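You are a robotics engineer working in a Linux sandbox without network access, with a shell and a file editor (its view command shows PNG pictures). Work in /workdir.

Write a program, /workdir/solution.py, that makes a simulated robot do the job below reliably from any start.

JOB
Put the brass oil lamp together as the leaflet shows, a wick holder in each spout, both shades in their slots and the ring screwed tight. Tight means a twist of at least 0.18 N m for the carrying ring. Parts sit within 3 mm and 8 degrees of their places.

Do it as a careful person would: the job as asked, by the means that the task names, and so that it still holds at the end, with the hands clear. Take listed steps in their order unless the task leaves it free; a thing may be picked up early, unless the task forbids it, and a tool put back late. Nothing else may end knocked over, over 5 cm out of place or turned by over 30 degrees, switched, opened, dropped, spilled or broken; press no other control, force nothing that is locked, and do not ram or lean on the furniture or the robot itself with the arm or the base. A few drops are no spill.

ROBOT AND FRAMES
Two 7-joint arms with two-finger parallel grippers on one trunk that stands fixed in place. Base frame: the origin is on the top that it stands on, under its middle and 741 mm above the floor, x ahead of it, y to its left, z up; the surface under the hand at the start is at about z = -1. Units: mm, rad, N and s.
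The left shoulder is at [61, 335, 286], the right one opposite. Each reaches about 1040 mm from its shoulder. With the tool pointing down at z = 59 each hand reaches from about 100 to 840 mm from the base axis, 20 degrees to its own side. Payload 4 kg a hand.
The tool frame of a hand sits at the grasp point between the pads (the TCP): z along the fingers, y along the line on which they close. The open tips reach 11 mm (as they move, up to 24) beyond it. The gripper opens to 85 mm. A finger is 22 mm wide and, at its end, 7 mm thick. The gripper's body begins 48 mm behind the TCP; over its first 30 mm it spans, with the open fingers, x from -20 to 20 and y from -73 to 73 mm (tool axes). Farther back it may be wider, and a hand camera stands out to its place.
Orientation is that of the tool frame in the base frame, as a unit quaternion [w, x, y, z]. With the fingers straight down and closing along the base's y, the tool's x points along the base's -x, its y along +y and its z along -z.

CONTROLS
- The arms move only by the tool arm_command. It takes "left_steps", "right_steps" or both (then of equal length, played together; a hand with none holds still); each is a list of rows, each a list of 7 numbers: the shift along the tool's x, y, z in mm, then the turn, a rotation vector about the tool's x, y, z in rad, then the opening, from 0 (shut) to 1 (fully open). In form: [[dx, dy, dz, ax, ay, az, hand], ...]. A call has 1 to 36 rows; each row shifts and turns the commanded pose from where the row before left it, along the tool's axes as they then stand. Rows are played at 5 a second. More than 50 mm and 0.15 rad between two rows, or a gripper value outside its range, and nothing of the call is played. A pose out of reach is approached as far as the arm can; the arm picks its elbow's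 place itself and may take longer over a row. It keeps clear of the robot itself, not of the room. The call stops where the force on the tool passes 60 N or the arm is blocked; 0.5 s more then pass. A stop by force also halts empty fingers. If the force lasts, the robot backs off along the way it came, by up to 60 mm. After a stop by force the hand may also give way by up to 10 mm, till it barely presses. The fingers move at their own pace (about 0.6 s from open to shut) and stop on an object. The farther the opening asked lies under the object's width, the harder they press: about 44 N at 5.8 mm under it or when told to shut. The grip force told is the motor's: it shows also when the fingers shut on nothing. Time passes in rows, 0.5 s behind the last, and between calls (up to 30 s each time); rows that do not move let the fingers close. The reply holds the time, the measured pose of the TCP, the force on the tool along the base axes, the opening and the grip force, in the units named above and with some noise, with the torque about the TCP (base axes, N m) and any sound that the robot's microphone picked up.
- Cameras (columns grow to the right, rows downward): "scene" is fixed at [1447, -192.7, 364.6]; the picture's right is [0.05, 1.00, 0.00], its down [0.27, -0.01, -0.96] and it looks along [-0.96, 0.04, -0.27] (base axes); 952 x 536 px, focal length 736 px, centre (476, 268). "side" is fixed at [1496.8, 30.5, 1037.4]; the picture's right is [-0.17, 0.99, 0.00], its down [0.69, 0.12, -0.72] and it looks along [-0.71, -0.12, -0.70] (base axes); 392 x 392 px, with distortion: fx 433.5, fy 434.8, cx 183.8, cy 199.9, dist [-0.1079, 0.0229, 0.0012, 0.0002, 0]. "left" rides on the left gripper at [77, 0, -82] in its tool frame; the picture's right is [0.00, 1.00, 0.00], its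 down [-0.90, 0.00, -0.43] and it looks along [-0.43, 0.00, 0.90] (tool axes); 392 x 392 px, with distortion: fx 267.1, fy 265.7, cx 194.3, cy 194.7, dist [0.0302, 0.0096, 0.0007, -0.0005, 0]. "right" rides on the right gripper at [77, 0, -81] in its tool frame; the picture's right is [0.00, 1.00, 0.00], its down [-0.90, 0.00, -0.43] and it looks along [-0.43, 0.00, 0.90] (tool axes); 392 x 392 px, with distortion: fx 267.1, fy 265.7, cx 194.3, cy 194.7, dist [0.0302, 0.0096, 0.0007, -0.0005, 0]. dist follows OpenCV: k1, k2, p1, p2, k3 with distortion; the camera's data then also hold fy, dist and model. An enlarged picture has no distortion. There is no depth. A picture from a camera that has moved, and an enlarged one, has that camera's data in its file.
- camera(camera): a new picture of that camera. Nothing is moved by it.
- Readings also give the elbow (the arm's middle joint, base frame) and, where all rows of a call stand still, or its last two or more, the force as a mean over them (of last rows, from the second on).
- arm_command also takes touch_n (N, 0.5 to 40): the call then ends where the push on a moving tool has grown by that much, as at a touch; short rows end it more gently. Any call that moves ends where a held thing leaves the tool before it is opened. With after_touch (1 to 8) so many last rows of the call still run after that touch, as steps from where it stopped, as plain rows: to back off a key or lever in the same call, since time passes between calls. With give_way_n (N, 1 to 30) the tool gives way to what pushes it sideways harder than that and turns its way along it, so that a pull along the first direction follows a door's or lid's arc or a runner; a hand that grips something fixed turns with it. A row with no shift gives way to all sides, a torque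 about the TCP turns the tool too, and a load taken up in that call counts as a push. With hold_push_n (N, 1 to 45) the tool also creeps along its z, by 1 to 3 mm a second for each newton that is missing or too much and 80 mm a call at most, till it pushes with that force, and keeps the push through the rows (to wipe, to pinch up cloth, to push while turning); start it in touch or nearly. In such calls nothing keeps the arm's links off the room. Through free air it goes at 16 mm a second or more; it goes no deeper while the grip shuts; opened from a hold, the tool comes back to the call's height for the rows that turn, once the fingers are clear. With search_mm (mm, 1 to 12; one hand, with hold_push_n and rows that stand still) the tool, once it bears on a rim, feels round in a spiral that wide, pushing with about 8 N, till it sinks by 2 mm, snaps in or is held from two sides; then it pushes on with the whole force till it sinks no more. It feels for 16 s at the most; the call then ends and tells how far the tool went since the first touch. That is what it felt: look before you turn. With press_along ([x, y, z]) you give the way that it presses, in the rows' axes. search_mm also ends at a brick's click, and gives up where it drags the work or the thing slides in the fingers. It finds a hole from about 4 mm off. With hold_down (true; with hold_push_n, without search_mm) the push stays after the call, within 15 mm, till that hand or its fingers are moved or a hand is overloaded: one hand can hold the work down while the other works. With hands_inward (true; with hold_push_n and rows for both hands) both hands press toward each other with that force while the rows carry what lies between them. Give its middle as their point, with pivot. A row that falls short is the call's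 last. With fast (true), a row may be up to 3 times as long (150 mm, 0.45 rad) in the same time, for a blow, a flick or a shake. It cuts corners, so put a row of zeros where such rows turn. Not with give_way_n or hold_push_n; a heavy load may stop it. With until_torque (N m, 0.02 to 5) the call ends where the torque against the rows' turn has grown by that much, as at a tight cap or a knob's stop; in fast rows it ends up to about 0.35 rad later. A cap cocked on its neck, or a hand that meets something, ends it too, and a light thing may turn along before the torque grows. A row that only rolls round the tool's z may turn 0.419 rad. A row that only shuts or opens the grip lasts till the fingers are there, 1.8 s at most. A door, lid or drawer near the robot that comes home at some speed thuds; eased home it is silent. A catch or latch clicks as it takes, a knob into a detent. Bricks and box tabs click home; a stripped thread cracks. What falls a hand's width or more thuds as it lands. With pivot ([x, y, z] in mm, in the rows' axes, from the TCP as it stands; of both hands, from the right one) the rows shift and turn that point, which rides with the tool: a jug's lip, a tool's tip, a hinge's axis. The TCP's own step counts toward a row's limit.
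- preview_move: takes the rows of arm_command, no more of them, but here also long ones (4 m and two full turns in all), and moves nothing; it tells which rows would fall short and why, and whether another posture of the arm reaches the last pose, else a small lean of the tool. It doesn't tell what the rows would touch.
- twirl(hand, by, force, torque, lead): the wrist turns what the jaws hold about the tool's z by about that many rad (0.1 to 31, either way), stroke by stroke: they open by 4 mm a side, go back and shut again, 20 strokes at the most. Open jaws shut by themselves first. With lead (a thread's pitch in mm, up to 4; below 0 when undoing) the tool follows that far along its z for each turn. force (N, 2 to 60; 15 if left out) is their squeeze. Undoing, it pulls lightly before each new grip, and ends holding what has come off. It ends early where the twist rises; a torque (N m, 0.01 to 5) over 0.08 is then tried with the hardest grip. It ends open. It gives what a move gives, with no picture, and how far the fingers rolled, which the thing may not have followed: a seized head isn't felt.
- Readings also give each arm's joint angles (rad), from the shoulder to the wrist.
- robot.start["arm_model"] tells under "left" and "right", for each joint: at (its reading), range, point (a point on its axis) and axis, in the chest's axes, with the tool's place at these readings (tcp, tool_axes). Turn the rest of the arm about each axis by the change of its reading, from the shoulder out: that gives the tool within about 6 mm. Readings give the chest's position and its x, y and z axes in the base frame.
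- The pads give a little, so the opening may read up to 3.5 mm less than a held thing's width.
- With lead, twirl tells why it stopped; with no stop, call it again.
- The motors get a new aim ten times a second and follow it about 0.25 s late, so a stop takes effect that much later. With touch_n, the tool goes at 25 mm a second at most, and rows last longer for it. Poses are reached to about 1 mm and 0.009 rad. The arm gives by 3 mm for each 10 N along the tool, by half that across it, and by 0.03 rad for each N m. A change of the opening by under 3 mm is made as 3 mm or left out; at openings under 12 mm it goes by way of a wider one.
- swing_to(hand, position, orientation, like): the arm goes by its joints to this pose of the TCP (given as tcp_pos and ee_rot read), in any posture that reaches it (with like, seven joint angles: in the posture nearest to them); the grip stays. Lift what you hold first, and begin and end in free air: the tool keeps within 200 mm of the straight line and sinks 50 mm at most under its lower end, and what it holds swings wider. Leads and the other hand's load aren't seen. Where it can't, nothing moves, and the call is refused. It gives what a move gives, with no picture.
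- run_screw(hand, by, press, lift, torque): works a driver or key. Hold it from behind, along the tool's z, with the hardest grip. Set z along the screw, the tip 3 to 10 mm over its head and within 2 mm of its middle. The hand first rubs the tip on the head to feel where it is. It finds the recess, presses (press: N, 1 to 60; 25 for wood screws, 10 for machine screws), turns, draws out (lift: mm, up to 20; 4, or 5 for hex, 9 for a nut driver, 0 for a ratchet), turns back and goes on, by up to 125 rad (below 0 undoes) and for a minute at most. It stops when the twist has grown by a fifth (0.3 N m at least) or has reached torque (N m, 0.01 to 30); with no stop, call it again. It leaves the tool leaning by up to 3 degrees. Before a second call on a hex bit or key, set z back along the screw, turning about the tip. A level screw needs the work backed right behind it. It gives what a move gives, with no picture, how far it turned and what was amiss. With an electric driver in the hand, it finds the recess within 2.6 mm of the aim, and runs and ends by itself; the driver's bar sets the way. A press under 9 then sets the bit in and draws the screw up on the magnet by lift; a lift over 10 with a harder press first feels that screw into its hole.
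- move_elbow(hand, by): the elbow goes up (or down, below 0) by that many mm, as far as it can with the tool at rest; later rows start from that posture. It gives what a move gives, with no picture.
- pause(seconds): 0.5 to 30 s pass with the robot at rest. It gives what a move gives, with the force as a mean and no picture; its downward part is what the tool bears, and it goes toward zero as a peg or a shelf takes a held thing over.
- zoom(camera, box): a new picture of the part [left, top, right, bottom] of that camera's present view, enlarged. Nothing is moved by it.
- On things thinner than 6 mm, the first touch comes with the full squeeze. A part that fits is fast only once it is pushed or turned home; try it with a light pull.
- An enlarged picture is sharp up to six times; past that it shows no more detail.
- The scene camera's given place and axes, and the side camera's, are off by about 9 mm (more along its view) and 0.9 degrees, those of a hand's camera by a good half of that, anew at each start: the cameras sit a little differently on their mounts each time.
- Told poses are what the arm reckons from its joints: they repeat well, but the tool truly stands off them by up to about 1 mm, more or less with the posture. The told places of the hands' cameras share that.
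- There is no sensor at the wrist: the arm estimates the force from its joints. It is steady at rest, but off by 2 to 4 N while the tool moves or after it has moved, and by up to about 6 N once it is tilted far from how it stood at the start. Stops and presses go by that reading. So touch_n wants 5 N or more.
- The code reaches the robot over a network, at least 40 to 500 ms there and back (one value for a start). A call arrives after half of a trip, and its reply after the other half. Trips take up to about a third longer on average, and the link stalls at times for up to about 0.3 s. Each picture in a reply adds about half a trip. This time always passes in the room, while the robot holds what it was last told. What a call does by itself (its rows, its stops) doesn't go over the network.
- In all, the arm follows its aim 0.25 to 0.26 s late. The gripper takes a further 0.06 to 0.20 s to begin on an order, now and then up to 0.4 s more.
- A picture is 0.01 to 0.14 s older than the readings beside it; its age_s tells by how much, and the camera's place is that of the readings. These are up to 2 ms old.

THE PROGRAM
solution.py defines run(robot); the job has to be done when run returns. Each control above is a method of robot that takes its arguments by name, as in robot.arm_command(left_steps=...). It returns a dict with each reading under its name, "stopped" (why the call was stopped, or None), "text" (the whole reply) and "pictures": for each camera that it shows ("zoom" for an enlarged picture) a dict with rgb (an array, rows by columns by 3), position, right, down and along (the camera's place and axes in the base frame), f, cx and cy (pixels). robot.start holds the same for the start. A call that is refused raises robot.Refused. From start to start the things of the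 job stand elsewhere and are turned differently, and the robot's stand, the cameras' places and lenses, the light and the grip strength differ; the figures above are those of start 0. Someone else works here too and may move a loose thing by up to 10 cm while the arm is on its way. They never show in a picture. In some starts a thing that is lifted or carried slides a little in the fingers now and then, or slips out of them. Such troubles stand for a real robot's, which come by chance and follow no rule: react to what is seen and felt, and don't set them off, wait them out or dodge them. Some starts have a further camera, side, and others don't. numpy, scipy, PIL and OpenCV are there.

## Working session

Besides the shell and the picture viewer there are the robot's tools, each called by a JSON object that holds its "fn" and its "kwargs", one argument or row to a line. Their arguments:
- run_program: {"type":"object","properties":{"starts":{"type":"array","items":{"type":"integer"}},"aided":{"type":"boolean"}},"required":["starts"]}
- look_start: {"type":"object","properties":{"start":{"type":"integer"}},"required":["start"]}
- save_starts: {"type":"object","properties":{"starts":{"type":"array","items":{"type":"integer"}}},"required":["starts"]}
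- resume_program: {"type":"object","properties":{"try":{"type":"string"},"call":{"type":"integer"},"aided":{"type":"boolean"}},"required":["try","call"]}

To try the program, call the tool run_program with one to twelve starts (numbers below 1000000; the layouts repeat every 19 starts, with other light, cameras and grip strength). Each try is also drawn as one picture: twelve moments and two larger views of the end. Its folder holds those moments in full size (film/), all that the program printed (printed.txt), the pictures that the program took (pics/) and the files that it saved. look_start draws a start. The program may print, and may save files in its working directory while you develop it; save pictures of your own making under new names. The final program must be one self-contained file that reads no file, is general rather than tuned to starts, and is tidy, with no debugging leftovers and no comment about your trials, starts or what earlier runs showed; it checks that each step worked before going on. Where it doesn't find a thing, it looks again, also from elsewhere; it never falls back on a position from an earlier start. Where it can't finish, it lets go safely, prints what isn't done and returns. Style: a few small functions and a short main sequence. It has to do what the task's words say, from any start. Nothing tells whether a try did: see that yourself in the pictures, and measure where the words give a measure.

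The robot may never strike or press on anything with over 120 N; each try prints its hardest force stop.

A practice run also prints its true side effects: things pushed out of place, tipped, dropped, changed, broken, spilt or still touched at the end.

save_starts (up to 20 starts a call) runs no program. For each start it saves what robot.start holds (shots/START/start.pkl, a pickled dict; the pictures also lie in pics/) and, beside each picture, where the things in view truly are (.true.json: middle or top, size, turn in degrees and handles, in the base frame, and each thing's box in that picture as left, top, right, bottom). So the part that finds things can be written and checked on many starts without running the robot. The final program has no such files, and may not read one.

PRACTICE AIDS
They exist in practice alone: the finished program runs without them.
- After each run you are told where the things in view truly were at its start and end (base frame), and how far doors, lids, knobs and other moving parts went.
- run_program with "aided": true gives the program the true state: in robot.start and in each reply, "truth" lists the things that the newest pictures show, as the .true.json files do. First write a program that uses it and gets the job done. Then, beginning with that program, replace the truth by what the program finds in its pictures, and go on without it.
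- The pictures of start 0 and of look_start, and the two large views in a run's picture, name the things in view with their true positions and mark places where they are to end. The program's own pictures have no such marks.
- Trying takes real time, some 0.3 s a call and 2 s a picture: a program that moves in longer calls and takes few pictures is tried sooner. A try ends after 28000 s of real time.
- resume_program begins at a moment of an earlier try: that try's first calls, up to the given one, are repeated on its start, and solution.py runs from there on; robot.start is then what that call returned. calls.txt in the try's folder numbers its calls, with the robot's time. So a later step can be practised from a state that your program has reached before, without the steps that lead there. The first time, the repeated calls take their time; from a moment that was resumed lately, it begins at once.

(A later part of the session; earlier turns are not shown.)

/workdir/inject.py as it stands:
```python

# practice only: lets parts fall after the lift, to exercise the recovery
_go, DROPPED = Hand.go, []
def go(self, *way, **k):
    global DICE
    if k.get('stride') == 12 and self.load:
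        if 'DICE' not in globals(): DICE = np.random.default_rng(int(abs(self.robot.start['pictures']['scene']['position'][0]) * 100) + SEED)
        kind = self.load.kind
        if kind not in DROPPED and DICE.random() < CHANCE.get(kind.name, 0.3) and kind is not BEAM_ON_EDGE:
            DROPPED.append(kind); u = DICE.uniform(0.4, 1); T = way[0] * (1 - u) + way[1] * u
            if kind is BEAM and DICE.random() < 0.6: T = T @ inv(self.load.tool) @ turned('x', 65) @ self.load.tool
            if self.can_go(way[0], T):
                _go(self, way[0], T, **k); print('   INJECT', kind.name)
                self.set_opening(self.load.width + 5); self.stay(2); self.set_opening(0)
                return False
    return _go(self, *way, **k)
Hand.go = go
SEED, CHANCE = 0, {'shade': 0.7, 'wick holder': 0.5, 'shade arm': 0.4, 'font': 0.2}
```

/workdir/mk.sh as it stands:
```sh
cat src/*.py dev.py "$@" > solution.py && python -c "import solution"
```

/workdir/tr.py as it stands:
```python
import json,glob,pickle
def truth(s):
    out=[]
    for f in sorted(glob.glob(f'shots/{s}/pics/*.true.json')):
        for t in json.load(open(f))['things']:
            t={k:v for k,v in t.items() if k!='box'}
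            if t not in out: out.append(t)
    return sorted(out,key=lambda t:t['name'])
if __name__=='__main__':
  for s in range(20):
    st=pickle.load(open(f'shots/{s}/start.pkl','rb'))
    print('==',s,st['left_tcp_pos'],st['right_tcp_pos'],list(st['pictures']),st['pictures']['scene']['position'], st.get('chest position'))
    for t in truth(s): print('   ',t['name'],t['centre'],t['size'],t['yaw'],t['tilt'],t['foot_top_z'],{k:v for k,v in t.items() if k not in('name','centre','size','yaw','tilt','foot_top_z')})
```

```bash
cd /workdir; python mock.py 3 | tail -12 & python mock.py 9 | tail -12; wait
```

```text
Setback: the font cover is not in the hand.
Setback: the spool is not in the hand.
Setback: the shade is not in the hand.
The lamp is put together.
Setback: the vase does not go home.
Setback: the wick holder is not in the hand.
Setback: the font cover is not in the hand.
Setback: the carrying ring is not in the hand.
Setback: the shade is not in the hand.
The lamp is put together.
```

{"fn": "run_program", "kwargs": {
  "starts": [4,12,14,15,16,17,18,5,6,10],
  "aided": true
}}

```text
start 4: the program ran to its end; ended at 1666 s after 1117 calls; force stops 0; side effects: lamp shade0 is still touched; picture: runs/015_start4/film.png
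truly, at the start (base frame, mm): lamp foot middle [557.0, -281.0, 101.0], turned -157.0 degrees; vase turning middle [699.0, -213.0, 17.0], turned -97.0 degrees; ball turning middle [502.0, 5.0, 6.0], turned -21.0 degrees; oil font middle [716.0, -464.0, 14.0], turned -3.0 degrees; wick holder middle [301.0, 122.0, 14.0], turned -168.0 degrees; wick holder middle [364.0, 100.0, 14.0], turned 22.0 degrees; wick holder middle [290.0, -168.0, 14.0], turned -8.0 degrees; wick holder middle [378.0, 154.0, 14.0], turned -70.0 degrees; font cover middle [365.0, -243.0, 3.0], turned -177.0 degrees; shade arm middle [848.0, -279.0, 2.0], turned 154.0 degrees; lamp shade middle [258.0, 21.0, 35.0], turned 130.0 degrees; lamp shade middle [211.0, 76.0, 35.0], turned 130.0 degrees; spool turning middle [449.0, -69.0, 16.0], turned -60.0 degrees; wooden collar middle [257.0, 196.0, 2.0], turned -56.0 degrees; carrying ring middle [390.0, -135.0, 4.0], turned -76.0 degrees; oil lamp leaflet middle [358.0, -496.0, 128.0], turned 145.0 degrees
truly, at the end (base frame, mm): lamp foot middle [558.0, -281.0, 101.0], turned -157.0 degrees; vase turning middle [558.0, -282.0, 38.0], turned -132.0 degrees; ball turning middle [558.0, -282.0, 69.0], turned 3.0 degrees; oil font middle [558.0, -281.0, 97.0], turned 27.0 degrees; wick holder middle [578.0, -222.0, 116.0], turned -157.0 degrees; wick holder middle [538.0, -339.0, 116.0], turned -68.0 degrees; wick holder middle [500.0, -262.0, 116.0], turned -27.0 degrees; wick holder middle [617.0, -300.0, 116.0], turned -42.0 degrees; font cover middle [557.0, -280.0, 122.0], turned 178.0 degrees; shade arm middle [558.0, -280.0, 135.0], turned 23.0 degrees; lamp shade middle [379.0, -559.0, 358.0], turned 150.0 degrees; lamp shade middle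 [212.0, 76.0, 35.0], turned 130.0 degrees; spool turning middle [558.0, -281.0, 161.0], turned -52.0 degrees; wooden collar middle [558.0, -281.0, 187.0], turned -47.0 degrees; carrying ring middle [558.0, -281.0, 221.0], turned -14.0 degrees; oil lamp leaflet middle [358.0, -495.0, 128.0], turned 145.0 degrees
Setback: the vase is not in the hand.
Setback: the vase is no longer there.
Setback: the wick holder is not in the hand.
Setback: the shade arm is not in the hand.
Setback: the shade arm is not in the hand.
Setback: the carrying ring is not in the hand.
Setback: the shade is not in the hand.
Setback: the shade does not go home.
Setback: a hand is not free.
Setback: a hand is not free.
Setback: a hand is not free.
Setback: a hand is not free.
Setback: a hand is not free.
Setback: a hand is not free.
Setback: a hand is not free.
Setback: a hand is not free.
Setback: a hand is not free.
Setback: a hand is not free.
Setback: a hand is not free.
Setback: a hand is not free.
Not fitted: shade, shade.

start 12: the program ran to its end; ended at 1532 s after 909 calls; force stops 0; side effects: lamp shade0 on the floor; picture: runs/015_start12/film.png
truly, at the start (base frame, mm): lamp foot middle [429.0, -133.0, 96.0], turned 130.0 degrees; vase turning middle [593.0, -163.0, 12.0], turned -92.0 degrees; ball turning middle [341.0, -38.0, 1.0], turned -130.0 degrees; oil font middle [514.0, -300.0, 9.0], turned 73.0 degrees; wick holder middle [246.0, 159.0, 9.0], turned 153.0 degrees; wick holder middle [262.0, 235.0, 9.0], turned 164.0 degrees; wick holder middle [245.0, -45.0, 9.0], turned -132.0 degrees; wick holder middle [322.0, -101.0, 9.0], turned -42.0 degrees; font cover middle [706.0, -280.0, -2.0], turned 48.0 degrees; shade arm middle [565.0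, -410.0, -3.0], turned 43.0 degrees; lamp shade middle [389.0, 80.0, 30.0], turned 131.0 degrees; lamp shade middle [342.0, 134.0, 30.0], turned 131.0 degrees; spool turning middle [345.0, -288.0, 11.0], turned -173.0 degrees; wooden collar middle [124.0, 255.0, -3.0], turned 79.0 degrees; carrying ring middle [177.0, 126.0, -1.0], turned 62.0 degrees; oil lamp leaflet middle [299.0, -520.0, 123.0], turned 133.0 degrees
truly, at the end (base frame, mm): lamp foot middle [429.0, -133.0, 96.0], turned 129.0 degrees; vase turning middle [430.0, -133.0, 34.0], turned -64.0 degrees; ball turning middle [430.0, -132.0, 65.0], turned -135.0 degrees; oil font middle [429.0, -133.0, 93.0], turned 124.0 degrees; wick holder middle [490.0, -145.0, 111.0], turned -3.0 degrees; wick holder middle [440.0, -72.0, 111.0], turned 157.0 degrees; wick holder middle [369.0, -122.0, 111.0], turned -140.0 degrees; wick holder middle [418.0, -194.0, 111.0], turned -52.0 degrees; font cover middle [428.0, -132.0, 117.0], turned 26.0 degrees; shade arm middle [429.0, -133.0, 130.0], turned 131.0 degrees; lamp shade middle [939.0, 250.0, -748.0], turned 112.0 degrees; lamp shade middle [381.0, -79.0, 160.0], turned 132.0 degrees; spool turning middle [429.0, -133.0, 156.0], turned 177.0 degrees; wooden collar middle [429.0, -133.0, 182.0], turned 78.0 degrees; carrying ring middle [429.0, -133.0, 216.0], turned -11.0 degrees; oil lamp leaflet middle [285.0, -550.0, 123.0], turned 126.0 degrees
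Setback: the wick holder is not in the hand.
Setback: the right hand did not get through.
solution.py:1607: UserWarning: Gimbal lock detected. Setting third angle to zero since it is not possible to uniquely determine all angles.
  try: return f and f(*a)
Setback: the shade arm is not in the hand.
Setback: the spool is not in the hand.
Setback: the collar is not in the hand.
Setback: the shade is not in the hand.
Setback: the right hand did not get through.
Setback: the right hand did not get through.
Setback: the shade is not in the hand.
The lamp is put together.

start 14: the program ran to its end; ended at 1665 s after 990 calls; force stops 0; side effects: none; picture: runs/015_start14/film.png
truly, at the start (base frame, mm): lamp foot middle [326.0, -198.0, 103.0], turned 120.0 degrees; vase turning middle [366.0, -368.0, 19.0], turned 66.0 degrees; ball turning middle [344.0, -58.0, 8.0], turned -69.0 degrees; oil font middle [460.0, -525.0, 16.0], turned 62.0 degrees; wick holder middle [253.0, -6.0, 17.0], turned -124.0 degrees; wick holder middle [115.0, 227.0, 17.0], turned 77.0 degrees; wick holder middle [272.0, -91.0, 17.0], turned 5.0 degrees; wick holder middle [189.0, -179.0, 17.0], turned -88.0 degrees; font cover middle [445.0, -345.0, 5.0], turned -176.0 degrees; shade arm middle [562.0, -266.0, 4.0], turned 121.0 degrees; lamp shade middle [223.0, 65.0, 38.0], turned 128.0 degrees; lamp shade middle [179.0, 122.0, 38.0], turned 128.0 degrees; spool turning middle [221.0, -246.0, 18.0], turned 24.0 degrees; wooden collar middle [268.0, 106.0, 4.0], turned 23.0 degrees; carrying ring middle [342.0, 27.0, 6.0], turned 9.0 degrees; oil lamp leaflet middle [229.0, -583.0, 131.0], turned 129.0 degrees
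truly, at the end (base frame, mm): lamp foot middle [373.0, -274.0, 103.0], turned 119.0 degrees; vase turning middle [374.0, -274.0, 41.0], turned 38.0 degrees; ball turning middle [373.0, -274.0, 72.0], turned -70.0 degrees; oil font middle [373.0, -275.0, 100.0], turned 118.0 degrees; wick holder middle [314.0, -257.0, 119.0], turned -112.0 degrees; wick holder middle [355.0, -334.0, 119.0], turned 75.0 degrees; wick holder middle [392.0, -215.0, 119.0], turned -13.0 degrees; wick holder middle [433.0, -293.0, 119.0], turned 141.0 degrees; font cover middle [373.0, -274.0, 125.0], turned 168.0 degrees; shade arm middle [373.0, -275.0, 138.0], turned 115.0 degrees; lamp shade middle [342.0, -210.0, 168.0], turned 115.0 degrees; lamp shade middle [357.0, 59.0, 0.0], turned -30.0 degrees; spool turning middle [373.0, -275.0, 164.0], turned 34.0 degrees; wooden collar middle [373.0, -274.0, 190.0], turned 19.0 degrees; carrying ring middle [373.0, -274.0, 223.0], turned -93.0 degrees; oil lamp leaflet middle [229.0, -583.0, 131.0], turned 129.0 degrees
Setback: the vase is not in the hand.
Setback: the ball is not in the hand.
Setback: the font is not in the hand.
Setback: the wick holder is not in the hand.
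Setback: the shade is not in the hand.
Setback: the right hand did not get through.
Setback: the shade cannot be taken where it is.
Not fitted: shade.

start 15: the program ran to its end; ended at 1574 s after 870 calls; force stops 0; side effects: none; picture: runs/015_start15/film.png
truly, at the start (base frame, mm): lamp foot middle [426.0, -154.0, 104.0], turned 142.0 degrees; vase turning middle [840.0, -209.0, 20.0], turned 154.0 degrees; ball turning middle [374.0, -27.0, 9.0], turned 29.0 degrees; oil font middle [601.0, -230.0, 17.0], turned 146.0 degrees; wick holder middle [277.0, -200.0, 17.0], turned 74.0 degrees; wick holder middle [49.0, 197.0, 17.0], turned 160.0 degrees; wick holder middle [161.0, -169.0, 17.0], turned 130.0 degrees; wick holder middle [125.0, -58.0, 17.0], turned -22.0 degrees; font cover middle [635.0, -68.0, 6.0], turned -37.0 degrees; shade arm middle [768.0, -319.0, 5.0], turned -42.0 degrees; lamp shade middle [289.0, 5.0, 38.0], turned 143.0 degrees; lamp shade middle [232.0, 48.0, 38.0], turned 143.0 degrees; spool turning middle [201.0, 166.0, 19.0], turned -18.0 degrees; wooden collar middle [511.0, 59.0, 5.0], turned 104.0 degrees; carrying ring middle [334.0, 114.0, 7.0], turned -133.0 degrees; oil lamp leaflet middle [405.0, -464.0, 131.0], turned 153.0 degrees
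truly, at the end (base frame, mm): lamp foot middle [427.0, -156.0, 104.0], turned 146.0 degrees; vase turning middle [427.0, -155.0, 42.0], turned 109.0 degrees; ball turning middle [428.0, -156.0, 73.0], turned 39.0 degrees; oil font middle [428.0, -155.0, 101.0], turned 146.0 degrees; wick holder middle [489.0, -143.0, 119.0], turned -21.0 degrees; wick holder middle [440.0, -216.0, 119.0], turned -174.0 degrees; wick holder middle [416.0, -95.0, 119.0], turned 126.0 degrees; font cover middle [427.0, -155.0, 125.0], turned -22.0 degrees; shade arm middle [427.0, -155.0, 138.0], turned -32.0 degrees; lamp shade middle [367.0, -117.0, 168.0], turned 148.0 degrees; lamp shade middle [246.0, 5.0, 10.0], turned -128.0 degrees; spool turning middle [427.0, -156.0, 164.0], turned -9.0 degrees; wooden collar middle [427.0, -156.0, 190.0], turned 114.0 degrees; carrying ring middle [427.0, -156.0, 224.0], turned 30.0 degrees; oil lamp leaflet middle [405.0, -464.0, 131.0], turned 153.0 degrees
Setback: the vase is not in the hand.
Setback: the wick holder is not in the hand.
solution.py:1607: UserWarning: Gimbal lock detected. Setting third angle to zero since it is not possible to uniquely determine all angles.
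  try: return f and f(*a)
Setback: the carrying ring is not in the hand.
Setback: the shade is not in the hand.
Setback: the shade is not in the hand.
Setback: the shade cannot be taken where it is.
Setback: the shade cannot be taken where it is.
Setback: the shade cannot be taken where it is.
Setback: the shade cannot be taken where it is.
Setback: the shade cannot be taken where it is.
Setback: the shade cannot be taken where it is.
Setback: the shade cannot be taken where it is.
Setback: the shade cannot be taken where it is.
Setback: the shade cannot be taken where it is.
Setback: the shade cannot be taken where it is.
Setback: the shade cannot be taken where it is.
Not fitted: shade.

start 16: the program ran to its end; ended at 1413 s after 1244 calls; force stops 0; side effects: lamp wick0 on the floor; picture: runs/015_start16/film.png
truly, at the start (base frame, mm): lamp foot middle [440.0, -117.0, 96.0], turned 19.0 degrees; vase turning middle [494.0, -341.0, 12.0], turned -72.0 degrees; ball turning middle [259.0, -60.0, 1.0], turned -157.0 degrees; oil font middle [538.0, -509.0, 9.0], turned 69.0 degrees; wick holder middle [302.0, 191.0, 9.0], turned 155.0 degrees; wick holder middle [517.0, -12.0, 9.0], turned -37.0 degrees; wick holder middle [291.0, -177.0, 9.0], turned 51.0 degrees; wick holder middle [354.0, 88.0, 9.0], turned -7.0 degrees; font cover middle [520.0, -230.0, -2.0], turned 64.0 degrees; shade arm middle [665.0, -277.0, -3.0], turned -34.0 degrees; lamp shade middle [272.0, 82.0, 30.0], turned 146.0 degrees; lamp shade middle [212.0, 122.0, 30.0], turned 146.0 degrees; spool turning middle [215.0, -230.0, 11.0], turned 56.0 degrees; wooden collar middle [429.0, 72.0, -3.0], turned -123.0 degrees; carrying ring middle [222.0, 298.0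, -1.0], turned -81.0 degrees; oil lamp leaflet middle [295.0, -572.0, 123.0], turned 139.0 degrees
truly, at the end (base frame, mm): lamp foot middle [439.0, -119.0, 96.0], turned 20.0 degrees; vase turning middle [440.0, -119.0, 34.0], turned -104.0 degrees; ball turning middle [439.0, -118.0, 65.0], turned -123.0 degrees; oil font middle [439.0, -119.0, 93.0], turned 23.0 degrees; wick holder middle [462.0, -61.0, 111.0], turned -28.0 degrees; wick holder middle [417.0, -176.0, 111.0], turned 134.0 degrees; wick holder middle [497.0, -142.0, 111.0], turned -10.0 degrees; font cover middle [520.0, -230.0, -2.0], turned 64.0 degrees; shade arm middle [665.0, -277.0, -3.0], turned -34.0 degrees; lamp shade middle [272.0, 82.0, 30.0], turned 146.0 degrees; lamp shade middle [212.0, 122.0, 30.0], turned 146.0 degrees; spool turning middle [215.0, -230.0, 11.0], turned 56.0 degrees; wooden collar middle [429.0, 72.0, -3.0], turned -123.0 degrees; carrying ring middle [222.0, 298.0, -1.0], turned -81.0 degrees; oil lamp leaflet middle [295.0, -572.0, 123.0], turned 139.0 degrees
Setback: the vase is not in the hand.
Setback: the wick holder is not in the hand.
Not fitted: wick holder, font cover, shade arm, spool, collar, carrying ring, shade, shade.

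start 17: the program ran to its end; ended at 1852 s after 1170 calls; force stops 0; side effects: none; picture: runs/015_start17/film.png
truly, at the start (base frame, mm): lamp foot middle [270.0, -77.0, 99.0], turned 159.0 degrees; vase turning middle [361.0, -193.0, 15.0], turned -48.0 degrees; ball turning middle [423.0, -155.0, 4.0], turned 62.0 degrees; oil font middle [643.0, -335.0, 12.0], turned 124.0 degrees; wick holder middle [39.0, 229.0, 13.0], turned 168.0 degrees; wick holder middle [413.0, -51.0, 13.0], turned -90.0 degrees; wick holder middle [153.0, 221.0, 13.0], turned 96.0 degrees; wick holder middle [336.0, 182.0, 13.0], turned 4.0 degrees; font cover middle [491.0, -242.0, 1.0], turned 45.0 degrees; shade arm middle [642.0, -120.0, 0.0], turned -6.0 degrees; lamp shade middle [191.0, 111.0, 34.0], turned 136.0 degrees; lamp shade middle [139.0, 161.0, 34.0], turned 136.0 degrees; spool turning middle [485.0, -37.0, 14.0], turned -138.0 degrees; wooden collar middle [152.0, 318.0, 0.0], turned -70.0 degrees; carrying ring middle [291.0, 213.0, 2.0], turned 146.0 degrees; oil lamp leaflet middle [424.0, -469.0, 127.0], turned 146.0 degrees
truly, at the end (base frame, mm): lamp foot middle [270.0, -77.0, 99.0], turned 147.0 degrees; vase turning middle [271.0, -78.0, 37.0], turned -58.0 degrees; ball turning middle [271.0, -77.0, 68.0], turned 52.0 degrees; oil font middle [270.0, -77.0, 96.0], turned 142.0 degrees; wick holder middle [279.0, -139.0, 115.0], turned 162.0 degrees; wick holder middle [209.0, -86.0, 115.0], turned -93.0 degrees; wick holder middle [332.0, -69.0, 115.0], turned -49.0 degrees; wick holder middle [262.0, -16.0, 115.0], turned -5.0 degrees; font cover middle [271.0, -78.0, 121.0], turned 25.0 degrees; shade arm middle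 [270.0, -77.0, 134.0], turned -34.0 degrees; lamp shade middle [211.0, -37.0, 164.0], turned 146.0 degrees; lamp shade middle [329.0, -117.0, 164.0], turned 146.0 degrees; spool turning middle [271.0, -77.0, 160.0], turned -142.0 degrees; wooden collar middle [271.0, -78.0, 186.0], turned -90.0 degrees; carrying ring middle [270.0, -77.0, 219.0], turned 84.0 degrees; oil lamp leaflet middle [424.0, -469.0, 127.0], turned 146.0 degrees
Setback: the vase is not in the hand.
Setback: the font is not in the hand.
Setback: the wick holder is not in the hand.
Setback: the carrying ring is not in the hand.
Setback: the shade is not in the hand.
Setback: the wick holder cannot be taken where it is.
Setback: the wick holder cannot be taken where it is.
Setback: the wick holder cannot be taken where it is.
Setback: the wick holder cannot be taken where it is.
Setback: the wick holder cannot be taken where it is.
Setback: the wick holder cannot be taken where it is.
Setback: the wick holder cannot be taken where it is.
Setback: the wick holder cannot be taken where it is.
Not fitted: wick holder, wick holder, wick holder, wick holder.

start 18: the program ran to its end; ended at 1544 s after 877 calls; force stops 0; side effects: none; picture: runs/015_start18/film.png
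truly, at the start (base frame, mm): lamp foot middle [378.0, -207.0, 103.0], turned 107.0 degrees; vase turning middle [496.0, -354.0, 19.0], turned 163.0 degrees; ball turning middle [302.0, 9.0, 8.0], turned -153.0 degrees; oil font middle [549.0, -494.0, 16.0], turned 81.0 degrees; wick holder middle [304.0, 116.0, 16.0], turned -46.0 degrees; wick holder middle [328.0, -57.0, 16.0], turned -111.0 degrees; wick holder middle [236.0, -223.0, 16.0], turned -74.0 degrees; wick holder middle [281.0, -77.0, 16.0], turned -113.0 degrees; font cover middle [583.0, -201.0, 5.0], turned -90.0 degrees; shade arm middle [727.0, -432.0, 4.0], turned 167.0 degrees; lamp shade middle [221.0, 67.0, 37.0], turned 158.0 degrees; lamp shade middle [155.0, 95.0, 37.0], turned 158.0 degrees; spool turning middle [249.0, 159.0, 18.0], turned 7.0 degrees; wooden collar middle [473.0, -86.0, 4.0], turned -144.0 degrees; carrying ring middle [390.0, 14.0, 6.0], turned 30.0 degrees; oil lamp leaflet middle [331.0, -597.0, 130.0], turned 139.0 degrees
truly, at the end (base frame, mm): lamp foot middle [377.0, -206.0, 103.0], turned 107.0 degrees; vase turning middle [376.0, -207.0, 40.0], turned 159.0 degrees; ball turning middle [377.0, -207.0, 71.0], turned -141.0 degrees; oil font middle [377.0, -207.0, 99.0], turned 108.0 degrees; wick holder middle [406.0, -152.0, 118.0], turned -90.0 degrees; wick holder middle [323.0, -179.0, 118.0], turned -108.0 degrees; wick holder middle [432.0, -235.0, 118.0], turned -90.0 degrees; wick holder middle [349.0, -262.0, 118.0], turned -137.0 degrees; font cover middle [377.0, -206.0, 124.0], turned -88.0 degrees; shade arm middle [377.0, -207.0, 137.0], turned 109.0 degrees; lamp shade middle [354.0, -138.0, 167.0], turned 109.0 degrees; lamp shade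 middle [474.0, -6.0, -1.0], turned 152.0 degrees; spool turning middle [377.0, -206.0, 163.0], turned 26.0 degrees; wooden collar middle [378.0, -206.0, 189.0], turned -140.0 degrees; carrying ring middle [377.0, -206.0, 223.0], turned 27.0 degrees; oil lamp leaflet middle [329.0, -603.0, 130.0], turned 138.0 degrees
Setback: the font cover is no longer there.
Setback: the shade arm is not in the hand.
Setback: the shade is not in the hand.
Setback: the shade is not as it was.
Setback: the shade is not in the hand.
Setback: the hand did not get to the shade.
Setback: the shade is not in the hand.
Setback: the shade is not in the hand.
Setback: the shade is not as it was.
Not fitted: shade.

start 5: the program ran to its end; ended at 813 s after 551 calls; force stops 0; side effects: none; picture: runs/015_start5/film.png
truly, at the start (base frame, mm): lamp foot middle [352.0, -408.0, 105.0], turned 26.0 degrees; vase turning middle [586.0, -523.0, 21.0], turned -96.0 degrees; ball turning middle [102.0, -152.0, 10.0], turned 19.0 degrees; oil font middle [486.0, -599.0, 18.0], turned 46.0 degrees; wick holder middle [322.0, 24.0, 18.0], turned 111.0 degrees; wick holder middle [348.0, 77.0, 18.0], turned -30.0 degrees; wick holder middle [481.0, -149.0, 18.0], turned 84.0 degrees; wick holder middle [395.0, 83.0, 18.0], turned -155.0 degrees; font cover middle [357.0, -95.0, 7.0], turned -9.0 degrees; shade arm middle [478.0, -249.0, 6.0], turned 114.0 degrees; lamp shade middle [223.0, 22.0, 39.0], turned 129.0 degrees; lamp shade middle [177.0, 77.0, 39.0], turned 129.0 degrees; spool turning middle [384.0, -199.0, 20.0], turned -28.0 degrees; wooden collar middle [109.0, -210.0, 6.0], turned -134.0 degrees; carrying ring middle [290.0, 151.0, 8.0], turned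 -10.0 degrees; oil lamp leaflet middle [203.0, -593.0, 132.0], turned 125.0 degrees
truly, at the end (base frame, mm): lamp foot middle [353.0, -409.0, 105.0], turned 26.0 degrees; vase turning middle [354.0, -410.0, 43.0], turned -110.0 degrees; ball turning middle [353.0, -410.0, 74.0], turned 63.0 degrees; oil font middle [353.0, -409.0, 102.0], turned 26.0 degrees; wick holder middle [332.0, -468.0, 120.0], turned 121.0 degrees; wick holder middle [294.0, -388.0, 120.0], turned -34.0 degrees; wick holder middle [374.0, -351.0, 120.0], turned 94.0 degrees; wick holder middle [411.0, -430.0, 120.0], turned -158.0 degrees; font cover middle [354.0, -409.0, 127.0], turned -75.0 degrees; shade arm middle [353.0, -409.0, 140.0], turned -154.0 degrees; lamp shade middle [417.0, -377.0, 169.0], turned -154.0 degrees; lamp shade middle [288.0, -441.0, 169.0], turned -154.0 degrees; spool turning middle [353.0, -409.0, 166.0], turned 10.0 degrees; wooden collar middle [353.0, -408.0, 191.0], turned -127.0 degrees; carrying ring middle [353.0, -409.0, 225.0], turned -15.0 degrees; oil lamp leaflet middle [203.0, -593.0, 132.0], turned 125.0 degrees
Setback: the wick holder is not in the hand.
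Setback: the spool is not in the hand.
The lamp is put together.

start 6: the program ran to its end; ended at 1526 s after 803 calls; force stops 0; side effects: none; picture: runs/015_start6/film.png
truly, at the start (base frame, mm): lamp foot middle [364.0, -155.0, 100.0], turned -36.0 degrees; vase turning middle [577.0, -18.0, 16.0], turned -81.0 degrees; ball turning middle [6.0, 123.0, 5.0], turned -93.0 degrees; oil font middle [670.0, -306.0, 13.0], turned 38.0 degrees; wick holder middle [91.0, -48.0, 3.0], turned 164.0 degrees; wick holder middle [290.0, -24.0, 14.0], turned 58.0 degrees; wick holder middle [454.0, -65.0, 14.0], turned 57.0 degrees; wick holder middle [326.0, 166.0, 14.0], turned -43.0 degrees; font cover middle [502.0, -243.0, 2.0], turned 10.0 degrees; shade arm middle [697.0, -123.0, 1.0], turned -20.0 degrees; lamp shade middle [263.0, 64.0, 35.0], turned 144.0 degrees; lamp shade middle [205.0, 106.0, 35.0], turned 144.0 degrees; spool turning middle [389.0, 6.0, 15.0], turned 145.0 degrees; wooden collar middle [35.0, 182.0, 1.0], turned 38.0 degrees; carrying ring middle [260.0, 198.0, 3.0], turned 164.0 degrees; oil lamp leaflet middle [458.0, -507.0, 128.0], turned 149.0 degrees
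truly, at the end (base frame, mm): lamp foot middle [363.0, -155.0, 100.0], turned -37.0 degrees; vase turning middle [363.0, -156.0, 38.0], turned -93.0 degrees; ball turning middle [363.0, -156.0, 69.0], turned -115.0 degrees; oil font middle [362.0, -155.0, 97.0], turned -36.0 degrees; wick holder middle [372.0, -216.0, 116.0], turned 47.0 degrees; wick holder middle [353.0, -94.0, 116.0], turned -107.0 degrees; wick holder middle [424.0, -146.0, 116.0], turned 109.0 degrees; wick holder middle [202.0, -178.0, 3.0], turned -48.0 degrees; font cover middle [502.0, -243.0, 2.0], turned 10.0 degrees; shade arm middle [697.0, -123.0, 1.0], turned -20.0 degrees; lamp shade middle [263.0, 64.0, 35.0], turned 144.0 degrees; lamp shade middle [205.0, 106.0, 35.0], turned 144.0 degrees; spool turning middle [389.0, 6.0, 15.0], turned 145.0 degrees; wooden collar middle [35.0, 182.0, 1.0], turned 38.0 degrees; carrying ring middle [260.0, 198.0, 3.0], turned 164.0 degrees; oil lamp leaflet middle [458.0, -507.0, 128.0], turned 149.0 degrees
Setback: the wick holder is not in the hand.
solution.py:1607: UserWarning: Gimbal lock detected. Setting third angle to zero since it is not possible to uniquely determine all angles.
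  try: return f and f(*a)
Setback: the wick holder does not go home.
Setback: the wick holder cannot be taken where it is.
Setback: the wick holder cannot be taken where it is.
Setback: the wick holder cannot be taken where it is.
Setback: the wick holder cannot be taken where it is.
Setback: the wick holder cannot be taken where it is.
Setback: the wick holder cannot be taken where it is.
Setback: the wick holder cannot be taken where it is.
Setback: the wick holder cannot be taken where it is.
Setback: the wick holder cannot be taken where it is.
Setback: the wick holder cannot be taken where it is.
Not fitted: wick holder, font cover, shade arm, spool, collar, carrying ring, shade, shade.

start 10: the program ran to its end; ended at 1055 s after 725 calls; force stops 0; side effects: none; picture: runs/015_start10/film.png
truly, at the start (base frame, mm): lamp foot middle [405.0, -79.0, 101.0], turned 84.0 degrees; vase turning middle [543.0, -289.0, 17.0], turned 145.0 degrees; ball turning middle [295.0, 26.0, 6.0], turned 114.0 degrees; oil font middle [671.0, -150.0, 14.0], turned 18.0 degrees; wick holder middle [508.0, -219.0, 14.0], turned -2.0 degrees; wick holder middle [352.0, 55.0, 14.0], turned 177.0 degrees; wick holder middle [286.0, -149.0, 14.0], turned -12.0 degrees; wick holder middle [235.0, 200.0, 14.0], turned 43.0 degrees; font cover middle [580.0, -11.0, 3.0], turned 60.0 degrees; shade arm middle [797.0, -222.0, 2.0], turned -103.0 degrees; lamp shade middle [202.0, 67.0, 35.0], turned 125.0 degrees; lamp shade middle [161.0, 126.0, 35.0], turned 125.0 degrees; spool turning middle [394.0, 128.0, 16.0], turned -91.0 degrees; wooden collar middle [250.0, -20.0, 2.0], turned 104.0 degrees; carrying ring middle [64.0, 215.0, 4.0], turned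 -57.0 degrees; oil lamp leaflet middle [398.0, -426.0, 128.0], turned 155.0 degrees
truly, at the end (base frame, mm): lamp foot middle [405.0, -79.0, 101.0], turned 84.0 degrees; vase turning middle [406.0, -78.0, 39.0], turned 173.0 degrees; ball turning middle [406.0, -79.0, 70.0], turned -146.0 degrees; oil font middle [405.0, -78.0, 98.0], turned 85.0 degrees; wick holder middle [445.0, -126.0, 116.0], turned -124.0 degrees; wick holder middle [357.0, -119.0, 116.0], turned -179.0 degrees; wick holder middle [366.0, -31.0, 116.0], turned -2.0 degrees; wick holder middle [452.0, -39.0, 116.0], turned 46.0 degrees; font cover middle [405.0, -78.0, 122.0], turned 56.0 degrees; shade arm middle [405.0, -78.0, 135.0], turned -96.0 degrees; lamp shade middle [413.0, -7.0, 165.0], turned 85.0 degrees; lamp shade middle [397.0, -150.0, 165.0], turned 83.0 degrees; spool turning middle [406.0, -79.0, 161.0], turned -95.0 degrees; wooden collar middle [406.0, -78.0, 187.0], turned 79.0 degrees; carrying ring middle [405.0, -79.0, 221.0], turned -124.0 degrees; oil lamp leaflet middle [398.0, -426.0, 128.0], turned 155.0 degrees
Setback: the vase is not in the hand.
Setback: the ball is not in the hand.
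Setback: the font is not in the hand.
Setback: the wick holder is not in the hand.
solution.py:1607: UserWarning: Gimbal lock detected. Setting third angle to zero since it is not possible to uniquely determine all angles.
  try: return f and f(*a)
Setback: the font cover is not in the hand.
Setback: the shade is not in the hand.
The lamp is put together.
```

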